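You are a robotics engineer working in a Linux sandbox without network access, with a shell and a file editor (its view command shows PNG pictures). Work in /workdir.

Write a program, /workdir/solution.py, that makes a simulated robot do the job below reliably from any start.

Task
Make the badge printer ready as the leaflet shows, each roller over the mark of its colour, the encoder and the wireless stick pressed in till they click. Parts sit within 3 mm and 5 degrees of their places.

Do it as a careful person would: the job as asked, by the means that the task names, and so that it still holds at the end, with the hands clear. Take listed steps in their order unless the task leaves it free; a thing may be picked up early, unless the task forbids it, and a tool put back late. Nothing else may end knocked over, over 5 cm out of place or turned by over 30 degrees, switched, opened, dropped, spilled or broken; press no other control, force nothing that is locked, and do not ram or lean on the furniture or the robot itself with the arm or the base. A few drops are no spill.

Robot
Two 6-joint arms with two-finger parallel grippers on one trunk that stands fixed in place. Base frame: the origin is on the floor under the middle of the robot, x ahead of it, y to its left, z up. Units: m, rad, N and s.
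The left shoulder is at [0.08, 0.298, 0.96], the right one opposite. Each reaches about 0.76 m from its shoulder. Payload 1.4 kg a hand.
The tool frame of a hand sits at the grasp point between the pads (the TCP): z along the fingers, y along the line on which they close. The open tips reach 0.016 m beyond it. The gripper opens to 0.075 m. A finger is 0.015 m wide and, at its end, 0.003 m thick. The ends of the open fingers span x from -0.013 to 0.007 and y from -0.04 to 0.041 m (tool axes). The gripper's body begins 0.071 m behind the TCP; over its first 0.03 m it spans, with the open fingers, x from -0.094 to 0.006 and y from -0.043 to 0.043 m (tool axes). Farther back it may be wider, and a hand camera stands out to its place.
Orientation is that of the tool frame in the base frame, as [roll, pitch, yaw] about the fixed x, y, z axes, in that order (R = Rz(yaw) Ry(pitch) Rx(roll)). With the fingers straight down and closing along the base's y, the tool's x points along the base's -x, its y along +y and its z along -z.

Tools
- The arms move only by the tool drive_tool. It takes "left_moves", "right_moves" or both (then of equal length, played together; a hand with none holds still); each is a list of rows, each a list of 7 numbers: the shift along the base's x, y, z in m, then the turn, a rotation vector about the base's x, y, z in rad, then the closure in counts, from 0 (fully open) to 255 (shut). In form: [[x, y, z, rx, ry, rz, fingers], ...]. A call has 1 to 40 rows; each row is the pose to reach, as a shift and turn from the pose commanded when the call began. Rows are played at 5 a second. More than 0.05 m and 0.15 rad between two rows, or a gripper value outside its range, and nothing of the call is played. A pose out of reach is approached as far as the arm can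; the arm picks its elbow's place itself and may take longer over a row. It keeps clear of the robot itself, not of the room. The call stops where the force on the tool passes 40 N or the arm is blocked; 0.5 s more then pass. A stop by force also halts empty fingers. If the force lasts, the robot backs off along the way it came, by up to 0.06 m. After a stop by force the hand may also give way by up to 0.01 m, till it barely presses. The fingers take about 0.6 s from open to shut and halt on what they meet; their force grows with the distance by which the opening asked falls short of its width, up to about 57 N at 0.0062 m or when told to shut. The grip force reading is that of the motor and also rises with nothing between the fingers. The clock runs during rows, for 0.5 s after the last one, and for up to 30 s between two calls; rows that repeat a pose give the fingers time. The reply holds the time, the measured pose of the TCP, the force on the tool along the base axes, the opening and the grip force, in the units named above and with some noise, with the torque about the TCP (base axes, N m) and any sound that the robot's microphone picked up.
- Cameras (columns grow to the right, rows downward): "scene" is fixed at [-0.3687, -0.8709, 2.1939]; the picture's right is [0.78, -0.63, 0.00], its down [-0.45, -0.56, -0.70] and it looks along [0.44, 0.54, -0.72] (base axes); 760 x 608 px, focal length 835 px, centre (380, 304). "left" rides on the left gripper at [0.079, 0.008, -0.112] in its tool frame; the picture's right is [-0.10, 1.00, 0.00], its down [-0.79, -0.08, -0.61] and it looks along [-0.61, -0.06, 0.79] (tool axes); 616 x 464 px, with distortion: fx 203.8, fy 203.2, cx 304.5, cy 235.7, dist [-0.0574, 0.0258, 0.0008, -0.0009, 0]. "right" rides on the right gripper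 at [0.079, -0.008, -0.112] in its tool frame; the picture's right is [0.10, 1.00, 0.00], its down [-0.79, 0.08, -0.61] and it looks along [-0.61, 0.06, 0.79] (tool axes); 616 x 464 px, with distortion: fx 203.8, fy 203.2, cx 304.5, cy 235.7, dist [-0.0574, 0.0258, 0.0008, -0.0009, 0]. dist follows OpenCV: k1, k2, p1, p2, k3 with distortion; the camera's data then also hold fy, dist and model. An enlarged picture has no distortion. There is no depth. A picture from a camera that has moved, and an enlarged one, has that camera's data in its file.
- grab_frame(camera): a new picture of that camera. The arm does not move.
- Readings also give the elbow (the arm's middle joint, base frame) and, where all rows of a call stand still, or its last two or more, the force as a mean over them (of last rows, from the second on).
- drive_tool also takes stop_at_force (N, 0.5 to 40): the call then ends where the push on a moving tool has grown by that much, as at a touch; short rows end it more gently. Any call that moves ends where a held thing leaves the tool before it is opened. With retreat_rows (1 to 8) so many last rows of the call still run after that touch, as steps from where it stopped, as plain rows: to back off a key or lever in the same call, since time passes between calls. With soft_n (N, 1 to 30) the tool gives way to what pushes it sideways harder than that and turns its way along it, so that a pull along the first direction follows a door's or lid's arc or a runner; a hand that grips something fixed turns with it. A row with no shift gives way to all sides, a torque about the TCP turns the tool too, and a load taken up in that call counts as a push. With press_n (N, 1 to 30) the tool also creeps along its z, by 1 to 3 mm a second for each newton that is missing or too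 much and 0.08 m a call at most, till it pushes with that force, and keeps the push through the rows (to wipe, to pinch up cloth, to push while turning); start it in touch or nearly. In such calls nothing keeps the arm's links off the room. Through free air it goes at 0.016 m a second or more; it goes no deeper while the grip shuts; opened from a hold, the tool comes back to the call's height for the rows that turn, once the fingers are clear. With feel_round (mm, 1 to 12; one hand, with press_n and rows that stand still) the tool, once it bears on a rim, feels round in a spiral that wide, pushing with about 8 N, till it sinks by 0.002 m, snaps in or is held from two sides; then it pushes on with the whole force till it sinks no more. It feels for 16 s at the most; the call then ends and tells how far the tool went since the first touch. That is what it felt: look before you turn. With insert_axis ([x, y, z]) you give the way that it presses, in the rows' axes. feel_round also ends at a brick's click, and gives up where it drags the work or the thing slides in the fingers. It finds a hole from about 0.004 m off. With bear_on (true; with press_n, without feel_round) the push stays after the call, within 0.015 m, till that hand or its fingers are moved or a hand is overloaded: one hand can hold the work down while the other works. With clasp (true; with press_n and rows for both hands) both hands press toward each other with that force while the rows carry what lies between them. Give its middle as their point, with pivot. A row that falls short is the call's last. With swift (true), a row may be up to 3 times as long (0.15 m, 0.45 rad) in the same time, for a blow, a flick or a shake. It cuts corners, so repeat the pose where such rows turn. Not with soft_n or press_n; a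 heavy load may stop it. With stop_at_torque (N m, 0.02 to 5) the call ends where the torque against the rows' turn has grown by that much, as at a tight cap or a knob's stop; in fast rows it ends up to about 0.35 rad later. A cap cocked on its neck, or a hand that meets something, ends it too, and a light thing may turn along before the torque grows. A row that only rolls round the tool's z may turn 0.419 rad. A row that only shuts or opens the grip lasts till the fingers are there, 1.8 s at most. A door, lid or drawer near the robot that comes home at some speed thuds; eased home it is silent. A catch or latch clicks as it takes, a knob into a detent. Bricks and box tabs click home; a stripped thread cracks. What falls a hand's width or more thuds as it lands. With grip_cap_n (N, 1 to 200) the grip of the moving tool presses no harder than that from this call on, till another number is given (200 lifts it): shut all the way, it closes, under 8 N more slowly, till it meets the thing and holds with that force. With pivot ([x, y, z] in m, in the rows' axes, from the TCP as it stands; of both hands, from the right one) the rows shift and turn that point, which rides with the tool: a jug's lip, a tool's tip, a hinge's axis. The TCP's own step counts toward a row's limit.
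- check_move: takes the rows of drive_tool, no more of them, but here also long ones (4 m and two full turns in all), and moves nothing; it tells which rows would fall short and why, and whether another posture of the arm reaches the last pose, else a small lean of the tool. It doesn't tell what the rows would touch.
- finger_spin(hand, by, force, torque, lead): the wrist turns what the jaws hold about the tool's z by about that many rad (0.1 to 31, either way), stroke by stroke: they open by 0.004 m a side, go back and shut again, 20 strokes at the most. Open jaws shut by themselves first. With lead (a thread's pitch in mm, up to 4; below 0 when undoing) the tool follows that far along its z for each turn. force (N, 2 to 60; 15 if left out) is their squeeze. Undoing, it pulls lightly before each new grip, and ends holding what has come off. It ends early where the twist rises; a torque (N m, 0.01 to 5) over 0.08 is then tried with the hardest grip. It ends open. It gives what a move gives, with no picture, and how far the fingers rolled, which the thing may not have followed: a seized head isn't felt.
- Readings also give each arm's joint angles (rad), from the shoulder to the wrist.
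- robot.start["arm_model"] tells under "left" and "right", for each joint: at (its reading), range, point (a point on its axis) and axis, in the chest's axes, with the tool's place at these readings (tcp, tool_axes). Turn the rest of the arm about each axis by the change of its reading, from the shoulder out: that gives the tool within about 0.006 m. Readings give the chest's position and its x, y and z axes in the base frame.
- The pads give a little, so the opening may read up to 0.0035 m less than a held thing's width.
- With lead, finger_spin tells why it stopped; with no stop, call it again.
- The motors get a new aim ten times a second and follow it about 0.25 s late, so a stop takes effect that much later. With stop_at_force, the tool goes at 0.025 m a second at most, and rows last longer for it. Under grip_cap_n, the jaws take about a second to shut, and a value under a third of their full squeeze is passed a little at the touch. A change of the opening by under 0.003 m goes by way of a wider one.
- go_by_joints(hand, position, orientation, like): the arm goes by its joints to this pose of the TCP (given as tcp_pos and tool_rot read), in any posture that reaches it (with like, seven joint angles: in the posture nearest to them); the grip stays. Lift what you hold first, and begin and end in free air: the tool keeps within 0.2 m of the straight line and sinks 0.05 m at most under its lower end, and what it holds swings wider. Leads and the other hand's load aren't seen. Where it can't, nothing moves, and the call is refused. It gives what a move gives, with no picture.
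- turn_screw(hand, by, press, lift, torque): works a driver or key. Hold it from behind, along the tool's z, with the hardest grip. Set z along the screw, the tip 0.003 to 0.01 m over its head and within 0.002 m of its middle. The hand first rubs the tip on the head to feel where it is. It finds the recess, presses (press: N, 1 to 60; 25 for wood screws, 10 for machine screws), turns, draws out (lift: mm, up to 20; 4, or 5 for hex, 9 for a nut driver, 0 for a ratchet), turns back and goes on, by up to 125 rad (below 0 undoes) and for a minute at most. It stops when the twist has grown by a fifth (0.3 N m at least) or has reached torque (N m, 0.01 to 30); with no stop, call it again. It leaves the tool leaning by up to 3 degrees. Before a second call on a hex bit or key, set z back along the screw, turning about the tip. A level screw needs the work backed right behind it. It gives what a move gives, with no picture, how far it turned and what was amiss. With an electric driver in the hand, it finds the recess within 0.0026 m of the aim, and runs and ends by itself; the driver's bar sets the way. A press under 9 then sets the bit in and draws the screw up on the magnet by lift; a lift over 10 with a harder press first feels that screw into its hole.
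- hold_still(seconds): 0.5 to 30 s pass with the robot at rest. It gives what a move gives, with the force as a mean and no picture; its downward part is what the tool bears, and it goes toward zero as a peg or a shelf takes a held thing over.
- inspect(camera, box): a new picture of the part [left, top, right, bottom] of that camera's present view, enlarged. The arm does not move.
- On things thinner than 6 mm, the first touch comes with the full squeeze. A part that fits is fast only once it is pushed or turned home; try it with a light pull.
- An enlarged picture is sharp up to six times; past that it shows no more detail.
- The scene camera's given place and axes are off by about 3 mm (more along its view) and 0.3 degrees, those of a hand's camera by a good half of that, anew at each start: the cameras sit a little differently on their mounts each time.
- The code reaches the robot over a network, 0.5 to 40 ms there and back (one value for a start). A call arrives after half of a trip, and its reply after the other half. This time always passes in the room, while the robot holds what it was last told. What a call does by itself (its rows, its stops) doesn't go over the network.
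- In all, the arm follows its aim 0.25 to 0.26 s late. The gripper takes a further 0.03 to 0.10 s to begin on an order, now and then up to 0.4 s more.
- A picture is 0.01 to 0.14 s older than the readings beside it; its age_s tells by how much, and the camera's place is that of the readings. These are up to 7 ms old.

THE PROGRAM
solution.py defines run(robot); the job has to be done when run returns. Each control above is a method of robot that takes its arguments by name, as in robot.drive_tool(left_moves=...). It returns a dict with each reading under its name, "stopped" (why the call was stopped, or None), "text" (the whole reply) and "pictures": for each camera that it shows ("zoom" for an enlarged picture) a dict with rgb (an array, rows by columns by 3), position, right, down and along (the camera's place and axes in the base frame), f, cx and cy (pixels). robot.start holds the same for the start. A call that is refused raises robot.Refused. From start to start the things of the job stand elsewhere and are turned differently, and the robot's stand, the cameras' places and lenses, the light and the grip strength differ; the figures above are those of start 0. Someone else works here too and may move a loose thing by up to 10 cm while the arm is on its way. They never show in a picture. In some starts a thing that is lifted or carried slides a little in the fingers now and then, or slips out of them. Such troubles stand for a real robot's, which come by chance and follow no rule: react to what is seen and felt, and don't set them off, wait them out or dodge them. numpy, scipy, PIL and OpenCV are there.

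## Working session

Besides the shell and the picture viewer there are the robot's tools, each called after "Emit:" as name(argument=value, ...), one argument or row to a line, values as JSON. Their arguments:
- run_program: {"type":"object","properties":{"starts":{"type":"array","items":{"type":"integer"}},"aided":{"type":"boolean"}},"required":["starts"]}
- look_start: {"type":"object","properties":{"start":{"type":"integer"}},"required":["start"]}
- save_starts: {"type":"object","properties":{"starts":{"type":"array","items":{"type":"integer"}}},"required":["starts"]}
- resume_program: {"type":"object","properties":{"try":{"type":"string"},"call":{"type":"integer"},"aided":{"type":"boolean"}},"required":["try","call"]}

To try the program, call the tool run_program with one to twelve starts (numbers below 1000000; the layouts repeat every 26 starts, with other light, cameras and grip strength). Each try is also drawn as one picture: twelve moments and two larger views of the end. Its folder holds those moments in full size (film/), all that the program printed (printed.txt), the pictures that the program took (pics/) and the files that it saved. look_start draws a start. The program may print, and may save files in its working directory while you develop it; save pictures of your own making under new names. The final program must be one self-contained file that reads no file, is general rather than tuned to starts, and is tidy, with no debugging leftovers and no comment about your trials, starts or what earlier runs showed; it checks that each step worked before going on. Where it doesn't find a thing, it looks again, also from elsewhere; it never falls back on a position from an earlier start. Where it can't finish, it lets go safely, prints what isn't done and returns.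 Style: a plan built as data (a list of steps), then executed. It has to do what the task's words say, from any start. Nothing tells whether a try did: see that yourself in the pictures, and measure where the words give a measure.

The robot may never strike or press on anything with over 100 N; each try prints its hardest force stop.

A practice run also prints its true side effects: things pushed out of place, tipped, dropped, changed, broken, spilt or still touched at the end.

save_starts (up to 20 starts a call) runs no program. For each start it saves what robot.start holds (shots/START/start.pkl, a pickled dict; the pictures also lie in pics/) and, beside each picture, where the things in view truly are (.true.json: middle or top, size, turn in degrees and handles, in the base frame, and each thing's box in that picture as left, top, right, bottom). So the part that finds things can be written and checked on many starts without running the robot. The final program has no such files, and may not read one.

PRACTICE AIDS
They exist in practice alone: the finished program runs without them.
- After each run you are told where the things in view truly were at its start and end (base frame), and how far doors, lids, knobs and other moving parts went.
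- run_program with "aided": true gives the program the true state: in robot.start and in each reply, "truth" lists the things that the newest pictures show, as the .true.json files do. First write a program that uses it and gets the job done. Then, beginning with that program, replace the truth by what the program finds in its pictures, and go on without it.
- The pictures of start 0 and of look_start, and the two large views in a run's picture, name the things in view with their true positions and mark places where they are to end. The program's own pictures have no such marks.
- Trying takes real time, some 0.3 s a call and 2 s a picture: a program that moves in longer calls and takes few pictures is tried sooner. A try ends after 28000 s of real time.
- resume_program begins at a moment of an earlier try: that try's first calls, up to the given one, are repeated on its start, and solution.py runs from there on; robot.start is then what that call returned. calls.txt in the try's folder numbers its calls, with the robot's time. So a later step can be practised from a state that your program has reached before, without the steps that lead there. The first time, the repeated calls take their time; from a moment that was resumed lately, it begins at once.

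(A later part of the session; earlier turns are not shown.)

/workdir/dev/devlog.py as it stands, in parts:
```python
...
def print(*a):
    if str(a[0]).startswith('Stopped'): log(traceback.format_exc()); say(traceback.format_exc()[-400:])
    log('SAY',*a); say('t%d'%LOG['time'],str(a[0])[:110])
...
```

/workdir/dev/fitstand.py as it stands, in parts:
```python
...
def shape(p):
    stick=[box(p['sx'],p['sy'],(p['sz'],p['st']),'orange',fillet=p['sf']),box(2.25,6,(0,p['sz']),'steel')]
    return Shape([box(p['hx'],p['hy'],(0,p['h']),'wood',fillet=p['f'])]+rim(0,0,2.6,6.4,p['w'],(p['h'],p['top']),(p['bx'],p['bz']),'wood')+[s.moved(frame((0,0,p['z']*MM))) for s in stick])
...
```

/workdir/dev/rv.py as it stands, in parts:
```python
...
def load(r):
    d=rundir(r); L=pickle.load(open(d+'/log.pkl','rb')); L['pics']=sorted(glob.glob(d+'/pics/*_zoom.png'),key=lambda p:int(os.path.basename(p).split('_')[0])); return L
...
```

View /workdir/runs/058_start151/film.png

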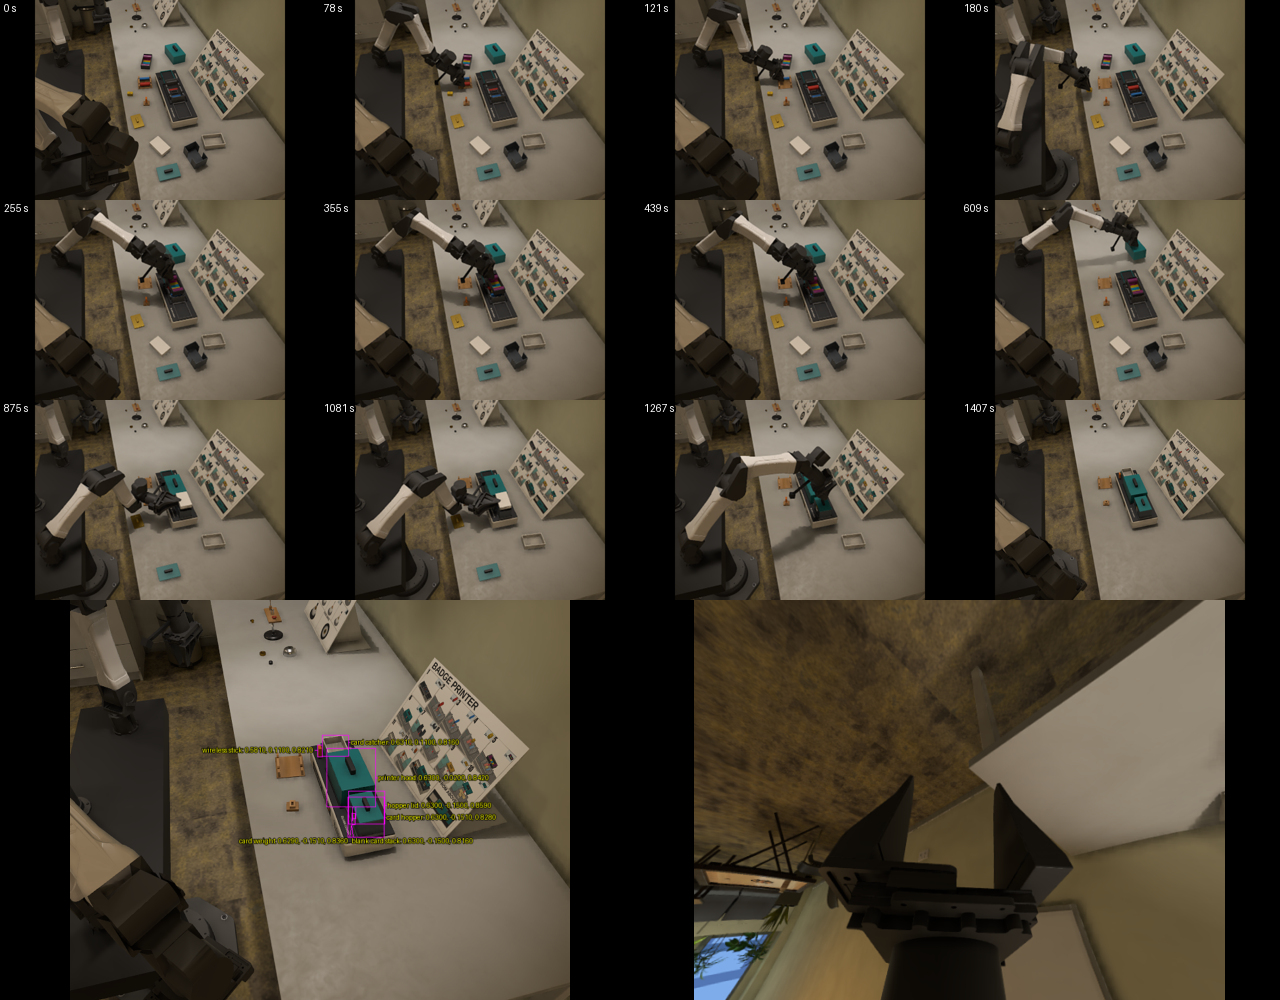

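Emit:
run_program(
  starts=[152,153,154,155,156,157,158,159,161,165],
)

```text
start 152: the program ran to its end; ended at 825 s after 393 calls; force stops 0; side effects: none; picture: runs/059_start152/film.png
truly, at the start (base frame, m): feed roller middle [0.377, 0.365, 0.757], turned -77.0 degrees; cleaning roller middle [0.366, 0.412, 0.757], turned -77.0 degrees; ribbon cassette middle [0.353, 0.563, 0.754], turned 169.0 degrees; printer hood middle [0.538, 0.535, 0.78], turned -81.0 degrees; card hopper middle [0.534, -0.103, 0.766], turned -41.0 degrees; blank card stack middle [0.41, -0.116, 0.75], turned 21.0 degrees; card weight middle [0.388, -0.315, 0.75], turned -147.0 degrees; hopper lid middle [0.314, 0.128, 0.751], turned 79.0 degrees; card catcher middle [0.533, -0.28, 0.754], turned -114.0 degrees; card encoder middle [0.278, 0.347, 0.75], turned -120.0 degrees; wireless stick middle [0.423, 0.168, 0.769], turned -94.0 degrees; roller rest middle [0.372, 0.388, 0.752], turned -77.0 degrees; stick stand middle [0.423, 0.168, 0.749], turned -94.0 degrees
truly, at the end (base frame, m): feed roller middle [0.531, 0.206, 0.815], turned -90.0 degrees; cleaning roller middle [0.531, 0.153, 0.815], turned -90.0 degrees; ribbon cassette middle [0.531, 0.18, 0.843], turned -90.0 degrees; printer hood middle [0.531, 0.18, 0.842], turned -90.0 degrees; card hopper middle [0.531, 0.049, 0.828], turned -90.0 degrees; blank card stack middle [0.531, 0.05, 0.816], turned -90.0 degrees; card weight middle [0.529, 0.049, 0.836], turned -90.0 degrees; hopper lid middle [0.531, 0.049, 0.859], turned -90.0 degrees; card catcher middle [0.53, 0.31, 0.816], turned -90.0 degrees; card encoder middle [0.53, 0.18, 0.812], turned -90.0 degrees; wireless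 stick middle [0.481, 0.31, 0.821], turned -89.0 degrees; roller rest middle [0.372, 0.389, 0.752], turned -77.0 degrees; stick stand middle [0.422, 0.168, 0.749], turned -94.0 degrees
The printer is ready.

start 153: the program ran to its end; ended at 1075 s after 514 calls; force stops 0; side effects: none; picture: runs/059_start153/film.png
truly, at the start (base frame, m): feed roller middle [0.44, 0.086, 0.757], turned -102.0 degrees; cleaning roller middle [0.45, 0.133, 0.757], turned -102.0 degrees; ribbon cassette middle [0.394, 0.361, 0.754], turned 107.0 degrees; printer hood middle [0.635, 0.254, 0.78], turned -164.0 degrees; card hopper middle [0.451, -0.298, 0.766], turned 76.0 degrees; blank card stack middle [0.382, -0.027, 0.75], turned -37.0 degrees; card weight middle [0.567, -0.378, 0.75], turned 127.0 degrees; hopper lid middle [0.519, -0.539, 0.751], turned -179.0 degrees; card catcher middle [0.724, -0.407, 0.754], turned -147.0 degrees; card encoder middle [0.482, 0.011, 0.75], turned 12.0 degrees; wireless stick middle [0.45, -0.193, 0.769], turned -79.0 degrees; stick stand middle [0.45, -0.193, 0.749], turned -79.0 degrees; badge printer middle [0.58, -0.07, 0.79], turned -90.0 degrees; roller rest middle [0.445, 0.109, 0.752], turned -102.0 degrees
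truly, at the end (base frame, m): feed roller middle [0.581, -0.044, 0.815], turned -90.0 degrees; cleaning roller middle [0.581, -0.097, 0.815], turned -90.0 degrees; ribbon cassette middle [0.58, -0.071, 0.843], turned 90.0 degrees; printer hood middle [0.58, -0.07, 0.842], turned 90.0 degrees; card hopper middle [0.58, -0.201, 0.828], turned 90.0 degrees; blank card stack middle [0.58, -0.201, 0.816], turned -90.0 degrees; card weight middle [0.58, -0.201, 0.836], turned 90.0 degrees; hopper lid middle [0.581, -0.201, 0.859], turned -90.0 degrees; card catcher middle [0.58, 0.059, 0.816], turned 90.0 degrees; card encoder middle [0.58, -0.07, 0.812], turned -90.0 degrees; wireless stick middle [0.531, 0.06, 0.821], turned -89.0 degrees; stick stand middle [0.451, -0.193, 0.749], turned -80.0 degrees
The printer is ready.

start 154: the program ran to its end; ended at 854 s after 402 calls; force stops 0; side effects: none; picture: runs/059_start154/film.png
truly, at the start (base frame, m): feed roller middle [0.403, 0.328, 0.757], turned -119.0 degrees; cleaning roller middle [0.426, 0.37, 0.757], turned -119.0 degrees; ribbon cassette middle [0.454, 0.54, 0.754], turned -90.0 degrees; printer hood middle [0.727, 0.574, 0.78], turned -147.0 degrees; card hopper middle [0.66, -0.061, 0.766], turned -5.0 degrees; blank card stack middle [0.393, -0.048, 0.75], turned -29.0 degrees; card weight middle [0.501, -0.268, 0.75], turned 89.0 degrees; hopper lid middle [0.393, 0.051, 0.751], turned -174.0 degrees; card catcher middle [0.604, -0.232, 0.754], turned -114.0 degrees; card encoder middle [0.388, 0.208, 0.75], turned -133.0 degrees; wireless stick middle [0.445, 0.218, 0.769], turned -61.0 degrees; stick stand middle [0.445, 0.218, 0.749], turned -61.0 degrees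; roller rest middle [0.414, 0.348, 0.752], turned -119.0 degrees; badge printer middle [0.58, 0.23, 0.79], turned -90.0 degrees
truly, at the end (base frame, m): feed roller middle [0.581, 0.256, 0.815], turned -90.0 degrees; cleaning roller middle [0.58, 0.204, 0.815], turned -90.0 degrees; ribbon cassette middle [0.581, 0.23, 0.843], turned -90.0 degrees; printer hood middle [0.58, 0.231, 0.842], turned 90.0 degrees; card hopper middle [0.58, 0.099, 0.828], turned 90.0 degrees; blank card stack middle [0.581, 0.099, 0.816], turned -90.0 degrees; card weight middle [0.58, 0.098, 0.836], turned -90.0 degrees; hopper lid middle [0.581, 0.098, 0.859], turned -90.0 degrees; card catcher middle [0.58, 0.36, 0.816], turned -90.0 degrees; card encoder middle [0.58, 0.23, 0.812], turned -90.0 degrees; wireless stick middle [0.531, 0.36, 0.821], turned -90.0 degrees; roller rest middle [0.415, 0.349, 0.752], turned -119.0 degrees; stick stand middle [0.445, 0.218, 0.749], turned -60.0 degrees
ribbon cassette: it is not where it was
The printer is ready.

start 155: the program ran to its end; ended at 666 s after 333 calls; force stops 0; side effects: none; picture: runs/059_start155/film.png
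truly, at the start (base frame, m): feed roller middle [0.344, 0.206, 0.757], turned -93.0 degrees; cleaning roller middle [0.346, 0.253, 0.757], turned -93.0 degrees; ribbon cassette middle [0.389, 0.414, 0.754], turned 166.0 degrees; printer hood middle [0.573, 0.471, 0.78], turned -103.0 degrees; card hopper middle [0.676, -0.189, 0.766], turned 29.0 degrees; blank card stack middle [0.49, -0.208, 0.75], turned -166.0 degrees; card weight middle [0.389, -0.336, 0.75], turned 160.0 degrees; hopper lid middle [0.32, -0.076, 0.751], turned 45.0 degrees; card catcher middle [0.366, -0.21, 0.754], turned -144.0 degrees; card encoder middle [0.332, 0.059, 0.75], turned 6.0 degrees; wireless stick middle [0.352, 0.12, 0.769], turned -121.0 degrees; roller rest middle [0.345, 0.229, 0.752], turned -93.0 degrees; stick stand middle [0.352, 0.12, 0.749], turned -121.0 degrees; badge printer middle [0.53, 0.08, 0.79], turned -90.0 degrees
truly, at the end (base frame, m): feed roller middle [0.531, 0.105, 0.815], turned -90.0 degrees; cleaning roller middle [0.531, 0.053, 0.815], turned -90.0 degrees; ribbon cassette middle [0.53, 0.079, 0.843], turned -90.0 degrees; printer hood middle [0.53, 0.08, 0.842], turned -90.0 degrees; card hopper middle [0.53, -0.052, 0.828], turned 90.0 degrees; blank card stack middle [0.53, -0.053, 0.816], turned -90.0 degrees; card weight middle [0.529, -0.051, 0.836], turned 90.0 degrees; hopper lid middle [0.53, -0.051, 0.859], turned 90.0 degrees; card catcher middle [0.531, 0.209, 0.816], turned -90.0 degrees; card encoder middle [0.53, 0.08, 0.812], turned -90.0 degrees; wireless stick middle [0.481, 0.21, 0.821], turned -90.0 degrees; roller rest middle [0.347, 0.23, 0.752], turned -94.0 degrees
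The printer is ready.

start 156: the program ran to its end; ended at 709 s after 340 calls; force stops 0; side effects: none; picture: runs/059_start156/film.png
truly, at the start (base frame, m): feed roller middle [0.331, 0.367, 0.757], turned -91.0 degrees; cleaning roller middle [0.332, 0.415, 0.757], turned -91.0 degrees; ribbon cassette middle [0.442, 0.677, 0.754], turned 147.0 degrees; printer hood middle [0.607, 0.552, 0.78], turned 86.0 degrees; card hopper middle [0.607, -0.008, 0.766], turned 177.0 degrees; blank card stack middle [0.481, -0.15, 0.75], turned 120.0 degrees; card weight middle [0.428, -0.275, 0.75], turned 68.0 degrees; hopper lid middle [0.355, 0.085, 0.751], turned -175.0 degrees; card catcher middle [0.635, -0.098, 0.754], turned 179.0 degrees; card encoder middle [0.418, 0.292, 0.75], turned -58.0 degrees; wireless stick middle [0.42, 0.22, 0.769], turned -63.0 degrees; roller rest middle [0.331, 0.391, 0.752], turned -91.0 degrees; stick stand middle [0.42, 0.22, 0.749], turned -63.0 degrees; badge printer middle [0.53, 0.23, 0.79], turned -90.0 degrees
truly, at the end (base frame, m): feed roller middle [0.531, 0.256, 0.815], turned -90.0 degrees; cleaning roller middle [0.531, 0.203, 0.815], turned -90.0 degrees; ribbon cassette middle [0.531, 0.23, 0.843], turned 90.0 degrees; printer hood middle [0.531, 0.23, 0.842], turned 90.0 degrees; card hopper middle [0.53, 0.099, 0.828], turned 90.0 degrees; blank card stack middle [0.53, 0.099, 0.816], turned 91.0 degrees; card weight middle [0.53, 0.099, 0.836], turned 90.0 degrees; hopper lid middle [0.531, 0.099, 0.859], turned -90.0 degrees; card catcher middle [0.53, 0.36, 0.816], turned -90.0 degrees; card encoder middle [0.53, 0.23, 0.812], turned -89.0 degrees; wireless stick middle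 [0.481, 0.36, 0.821], turned -92.0 degrees; roller rest middle [0.332, 0.391, 0.752], turned -91.0 degrees; stick stand middle [0.421, 0.22, 0.749], turned -64.0 degrees; badge printer middle [0.53, 0.23, 0.79], turned -90.0 degrees
The printer is ready.

start 157: the program ran to its end; ended at 711 s after 354 calls; force stops 0; side effects: none; picture: runs/059_start157/film.png
truly, at the start (base frame, m): feed roller middle [0.373, 0.345, 0.757], turned -104.0 degrees; cleaning roller middle [0.384, 0.391, 0.757], turned -104.0 degrees; ribbon cassette middle [0.368, 0.213, 0.754], turned -172.0 degrees; printer hood middle [0.542, 0.485, 0.78], turned -132.0 degrees; card hopper middle [0.667, -0.105, 0.766], turned 81.0 degrees; blank card stack middle [0.322, -0.008, 0.75], turned 152.0 degrees; card weight middle [0.46, -0.083, 0.75], turned -154.0 degrees; hopper lid middle [0.351, -0.165, 0.751], turned 72.0 degrees; card catcher middle [0.54, -0.28, 0.754], turned -19.0 degrees; card encoder middle [0.39, 0.524, 0.75], turned -82.0 degrees; wireless stick middle [0.385, 0.126, 0.769], turned -95.0 degrees; stick stand middle [0.385, 0.126, 0.749], turned -95.0 degrees; badge printer middle [0.53, 0.18, 0.79], turned -90.0 degrees; roller rest middle [0.378, 0.367, 0.752], turned -104.0 degrees
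truly, at the end (base frame, m): feed roller middle [0.531, 0.206, 0.815], turned -90.0 degrees; cleaning roller middle [0.53, 0.154, 0.815], turned -90.0 degrees; ribbon cassette middle [0.53, 0.179, 0.843], turned -90.0 degrees; printer hood middle [0.53, 0.179, 0.842], turned -90.0 degrees; card hopper middle [0.53, 0.049, 0.828], turned 90.0 degrees; blank card stack middle [0.531, 0.05, 0.816], turned 90.0 degrees; card weight middle [0.532, 0.048, 0.836], turned -90.0 degrees; hopper lid middle [0.53, 0.049, 0.859], turned 90.0 degrees; card catcher middle [0.53, 0.309, 0.816], turned 90.0 degrees; card encoder middle [0.53, 0.18, 0.812], turned -90.0 degrees; wireless stick middle [0.481, 0.31, 0.821], turned -90.0 degrees; roller rest middle [0.379, 0.368, 0.752], turned -104.0 degrees
hopper: it is not where it was
card stack: the arm fell short
The printer is ready.

start 158: the program ran to its end; ended at 757 s after 373 calls; force stops 0; side effects: none; picture: runs/059_start158/film.png
truly, at the start (base frame, m): feed roller middle [0.443, 0.209, 0.757], turned -85.0 degrees; cleaning roller middle [0.439, 0.257, 0.757], turned -85.0 degrees; ribbon cassette middle [0.437, 0.389, 0.754], turned -105.0 degrees; printer hood middle [0.695, 0.375, 0.78], turned -1.0 degrees; card hopper middle [0.379, -0.238, 0.766], turned 11.0 degrees; blank card stack middle [0.501, -0.24, 0.75], turned -94.0 degrees; card weight middle [0.444, -0.435, 0.75], turned 136.0 degrees; hopper lid middle [0.429, -0.12, 0.751], turned -11.0 degrees; card catcher middle [0.649, -0.232, 0.754], turned 56.0 degrees; card encoder middle [0.441, -0.011, 0.75], turned -72.0 degrees; wireless stick middle [0.48, 0.092, 0.769], turned -98.0 degrees; roller rest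 middle [0.441, 0.232, 0.752], turned -85.0 degrees
truly, at the end (base frame, m): feed roller middle [0.579, 0.055, 0.815], turned -90.0 degrees; cleaning roller middle [0.581, 0.004, 0.815], turned -90.0 degrees; ribbon cassette middle [0.58, 0.029, 0.843], turned -90.0 degrees; printer hood middle [0.581, 0.03, 0.842], turned -90.0 degrees; card hopper middle [0.58, -0.101, 0.828], turned 90.0 degrees; blank card stack middle [0.58, -0.101, 0.816], turned -90.0 degrees; card weight middle [0.579, -0.102, 0.836], turned 90.0 degrees; hopper lid middle [0.579, -0.101, 0.859], turned -90.0 degrees; card catcher middle [0.581, 0.159, 0.816], turned -90.0 degrees; card encoder middle [0.58, 0.03, 0.812], turned -89.0 degrees; wireless stick middle [0.532, 0.16, 0.821], turned -89.0 degrees; roller rest middle [0.444, 0.232, 0.752], turned -86.0 degrees
The printer is ready.

start 159: the program ran to its end; ended at 785 s after 393 calls; force stops 0; side effects: none; picture: runs/059_start159/film.png
truly, at the start (base frame, m): feed roller middle [0.44, 0.166, 0.757], turned -88.0 degrees; cleaning roller middle [0.438, 0.214, 0.757], turned -88.0 degrees; ribbon cassette middle [0.471, 0.437, 0.754], turned -119.0 degrees; printer hood middle [0.643, 0.453, 0.78], turned -111.0 degrees; card hopper middle [0.788, -0.304, 0.766], turned 99.0 degrees; blank card stack middle [0.395, -0.173, 0.75], turned -136.0 degrees; card weight middle [0.405, -0.285, 0.75], turned 80.0 degrees; hopper lid middle [0.433, 0.057, 0.751], turned 74.0 degrees; card catcher middle [0.59, -0.265, 0.754], turned -146.0 degrees; card encoder middle [0.37, 0.16, 0.75], turned -175.0 degrees; wireless stick middle [0.474, -0.04, 0.769], turned -101.0 degrees; roller rest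 middle [0.439, 0.19, 0.752], turned -88.0 degrees
truly, at the end (base frame, m): feed roller middle [0.58, 0.055, 0.815], turned -90.0 degrees; cleaning roller middle [0.579, 0.004, 0.815], turned -90.0 degrees; ribbon cassette middle [0.58, 0.03, 0.843], turned -90.0 degrees; printer hood middle [0.581, 0.03, 0.842], turned -90.0 degrees; card hopper middle [0.58, -0.101, 0.828], turned 90.0 degrees; blank card stack middle [0.581, -0.101, 0.816], turned 90.0 degrees; card weight middle [0.58, -0.1, 0.836], turned 90.0 degrees; hopper lid middle [0.581, -0.1, 0.859], turned 90.0 degrees; card catcher middle [0.581, 0.159, 0.816], turned 90.0 degrees; card encoder middle [0.58, 0.03, 0.812], turned -91.0 degrees; wireless stick middle [0.532, 0.16, 0.821], turned -89.0 degrees; roller rest middle [0.44, 0.189, 0.752], turned -89.0 degrees
The printer is ready.

start 161: the program ran to its end; ended at 705 s after 331 calls; force stops 0; side effects: none; picture: runs/059_start161/film.png
truly, at the start (base frame, m): feed roller middle [0.427, 0.216, 0.757], turned -116.0 degrees; cleaning roller middle [0.447, 0.26, 0.757], turned -116.0 degrees; ribbon cassette middle [0.481, 0.457, 0.754], turned -160.0 degrees; printer hood middle [0.736, 0.515, 0.78], turned -63.0 degrees; card hopper middle [0.619, -0.129, 0.766], turned -85.0 degrees; blank card stack middle [0.497, -0.166, 0.75], turned 49.0 degrees; card weight middle [0.529, -0.285, 0.75], turned -87.0 degrees; hopper lid middle [0.442, -0.017, 0.751], turned -132.0 degrees; card catcher middle [0.759, -0.286, 0.754], turned -168.0 degrees; card encoder middle [0.348, 0.041, 0.75], turned -115.0 degrees; wireless stick middle [0.404, 0.11, 0.769], turned -118.0 degrees; roller rest middle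 [0.437, 0.237, 0.752], turned -116.0 degrees
truly, at the end (base frame, m): feed roller middle [0.58, 0.156, 0.815], turned -90.0 degrees; ribbon cassette middle [0.58, 0.13, 0.843], turned 90.0 degrees; printer hood middle [0.58, 0.129, 0.842], turned -90.0 degrees; card hopper middle [0.58, -0.001, 0.828], turned -90.0 degrees; blank card stack middle [0.581, -0.002, 0.816], turned 91.0 degrees; card weight middle [0.58, 0.0, 0.836], turned -89.0 degrees; hopper lid middle [0.58, -0.002, 0.859], turned -89.0 degrees; card catcher middle [0.58, 0.26, 0.816], turned 90.0 degrees; card encoder middle [0.58, 0.13, 0.812], turned -90.0 degrees; wireless stick middle [0.531, 0.26, 0.821], turned 91.0 degrees; roller rest middle [0.438, 0.239, 0.752], turned -116.0 degrees
The printer is ready.

start 165: the program ran to its end; ended at 818 s after 397 calls; force stops 0; side effects: none; picture: runs/059_start165/film.png
truly, at the start (base frame, m): feed roller middle [0.413, 0.072, 0.757], turned -105.0 degrees; cleaning roller middle [0.425, 0.118, 0.757], turned -105.0 degrees; ribbon cassette middle [0.445, 0.434, 0.754], turned -13.0 degrees; printer hood middle [0.612, 0.394, 0.78], turned 12.0 degrees; card hopper middle [0.39, -0.301, 0.766], turned -122.0 degrees; blank card stack middle [0.509, -0.254, 0.75], turned 3.0 degrees; card weight middle [0.562, -0.381, 0.75], turned 126.0 degrees; hopper lid middle [0.43, -0.116, 0.751], turned -22.0 degrees; card catcher middle [0.757, -0.33, 0.754], turned -163.0 degrees; card encoder middle [0.38, 0.206, 0.75], turned 85.0 degrees; wireless stick middle [0.469, -0.012, 0.769], turned -85.0 degrees; stick stand middle [0.469, -0.012, 0.749], turned -85.0 degrees; roller rest middle [0.419, 0.094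, 0.752], turned -105.0 degrees; badge printer middle [0.58, 0.03, 0.79], turned -90.0 degrees
truly, at the end (base frame, m): feed roller middle [0.58, 0.055, 0.815], turned -90.0 degrees; cleaning roller middle [0.581, 0.003, 0.815], turned -90.0 degrees; ribbon cassette middle [0.58, 0.029, 0.843], turned -90.0 degrees; printer hood middle [0.58, 0.03, 0.842], turned -90.0 degrees; card hopper middle [0.58, -0.101, 0.828], turned -90.0 degrees; blank card stack middle [0.58, -0.101, 0.816], turned 90.0 degrees; card weight middle [0.581, -0.1, 0.836], turned 90.0 degrees; hopper lid middle [0.581, -0.1, 0.859], turned -90.0 degrees; card catcher middle [0.58, 0.159, 0.816], turned 90.0 degrees; card encoder middle [0.58, 0.03, 0.812], turned 90.0 degrees; wireless stick middle [0.531, 0.16, 0.821], turned -90.0 degrees
The printer is ready.
```

```bash
cd /workdir; cmp solution.py runs/059_start161/solution.py && echo same; cp solution.py dev/final_v3.py; ls runs/059_start161/film; cd dev; python - <<'P'
import glob,json,cv2,numpy as np
out=[]
for f in sorted(glob.glob('/workdir/runs/059_start161/pics/*_zoom.png')):
    p=json.load(open(f[:-4]+'.json')); e=np.array(p['position']); a=np.array(p['along'])
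    hit=e+a*(0.81-e[2])/a[2]
    if np.linalg.norm(hit[:2]-(.58,.13))<.05 and e[2]<1.03: out.append(f)
print([f[-12:-9] for f in out])
sel=out[:24][::2]
ims=[]
for f in sel:
    im=cv2.resize(cv2.imread(f),(400,300)); cv2.putText(im,f[-12:-9],(5,20),0,.7,(0,255,0),2); ims.append(im)
while len(ims)%4: ims.append(np.zeros_like(ims[0]))
cv2.imwrite('chk161.png',np.vstack([np.hstack(ims[i:i+4]) for i in range(0,len(ims),4)]))
P
grep -n "open(\|pickle\|truth\|imwrite" ../solution.py | head
```

```text
same
00_0s.png
01_64s.png
02_94s.png
03_115s.png
04_146s.png
05_185s.png
06_230s.png
07_295s.png
08_384s.png
09_453s.png
10_572s.png
11_705s.png
[]Traceback (most recent call last):
  File "<stdin>", line 13, in <module>
    return _nx.concatenate(arrs, 0, dtype=dtype, casting=casting)
           ~~~~~~~~~~~~~~~^^^^^^^^^^^^^^^^^^^^^^^^^^^^^^^^^^^^^^^
ValueError: need at least one array to concatenate
```

View /workdir/dev/chk161.png

```text
The path /workdir/dev/chk161.png does not exist. Please provide a valid path.
```

```bash
cd /workdir/dev; python - <<'P'
import glob,json,cv2,numpy as np
fs=sorted(glob.glob('/workdir/runs/059_start161/pics/*_zoom.png'))
out=[]
for f in fs:
    p=json.load(open(f[:-4]+'.json')); e=np.array(p['position']); d=np.array([.58,.104,.815])-e
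    z=d@p['along']; im=cv2.imread(f); h,w=im.shape[:2]
    u=p['cx']+p['f']*(d@p['right'])/z; v=p['cy']+p['f']*(d@p['down'])/z
    if z>0 and .15*w<u<.85*w and .15*h<v<.85*h and np.linalg.norm(d)<.25: out.append((f,im))
print([f[-12:-9] for f,_ in out])
ims=[]
for f,im in out[:24][::2]:
    im=cv2.resize(im,(400,300)); cv2.putText(im,f[-12:-9],(5,20),0,.7,(0,255,0),2); ims.append(im)
while len(ims)%4: ims.append(np.zeros_like(ims[0]))
cv2.imwrite('chk161.png',np.vstack([np.hstack(ims[i:i+4]) for i in range(0,len(ims),4)]))
P
```

```text
['040', '042', '047', '049', '054', '058', '073', '076', '080', '085', '090', '093', '106', '109', '112', '118', '130', '132', '134', '139', '142', '175', '178', '181', '197', '199', '202', '206']
```

View /workdir/dev/chk161.png

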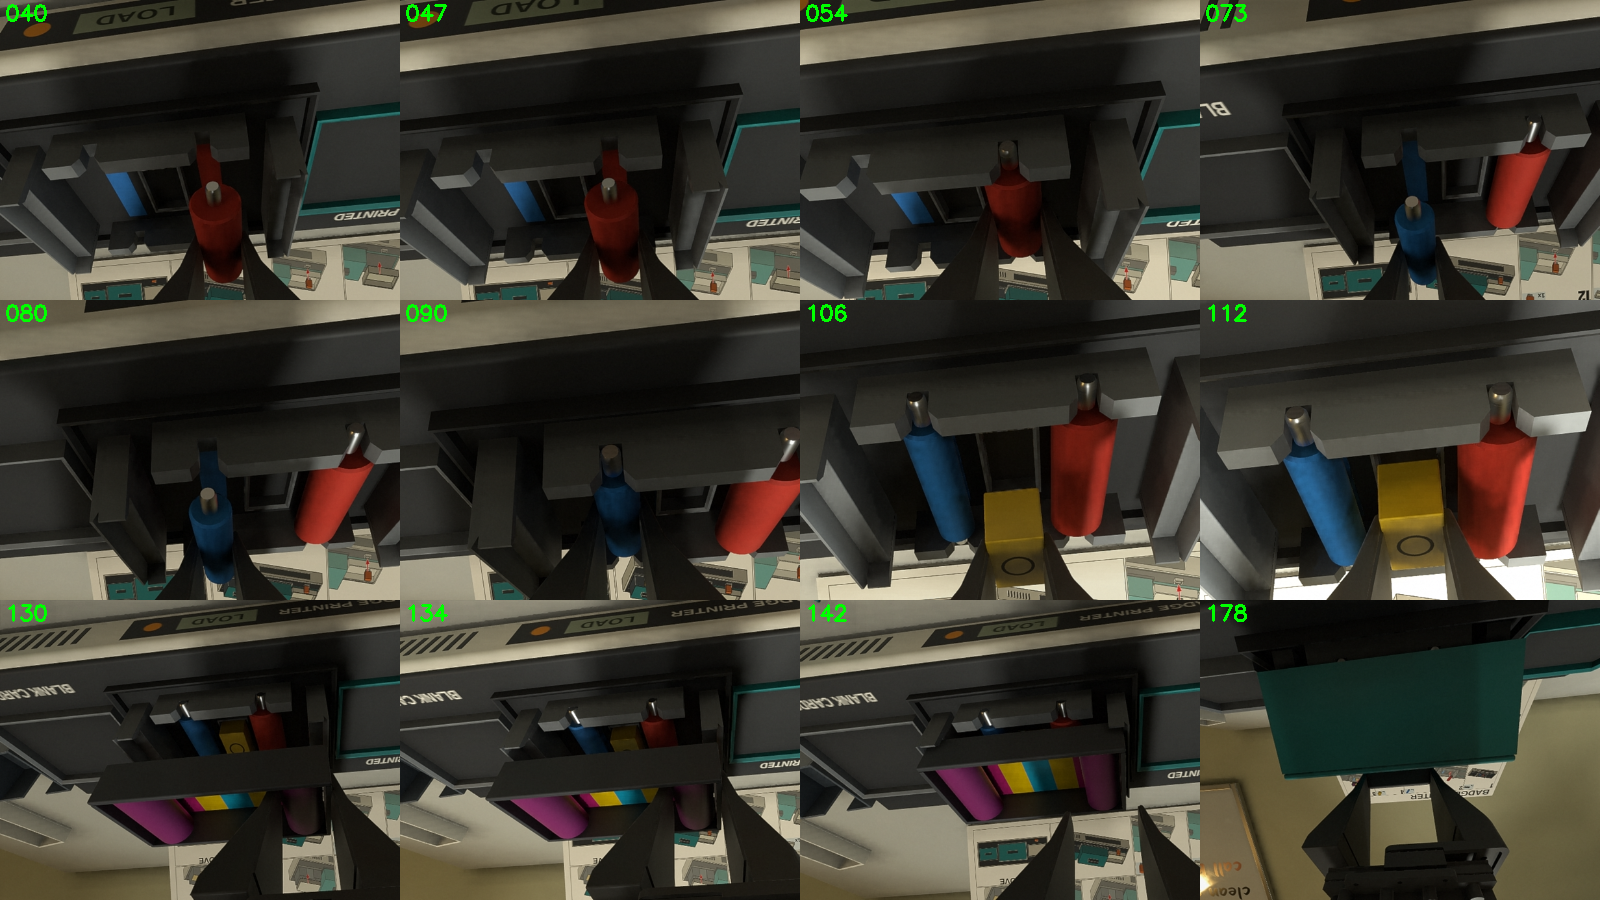

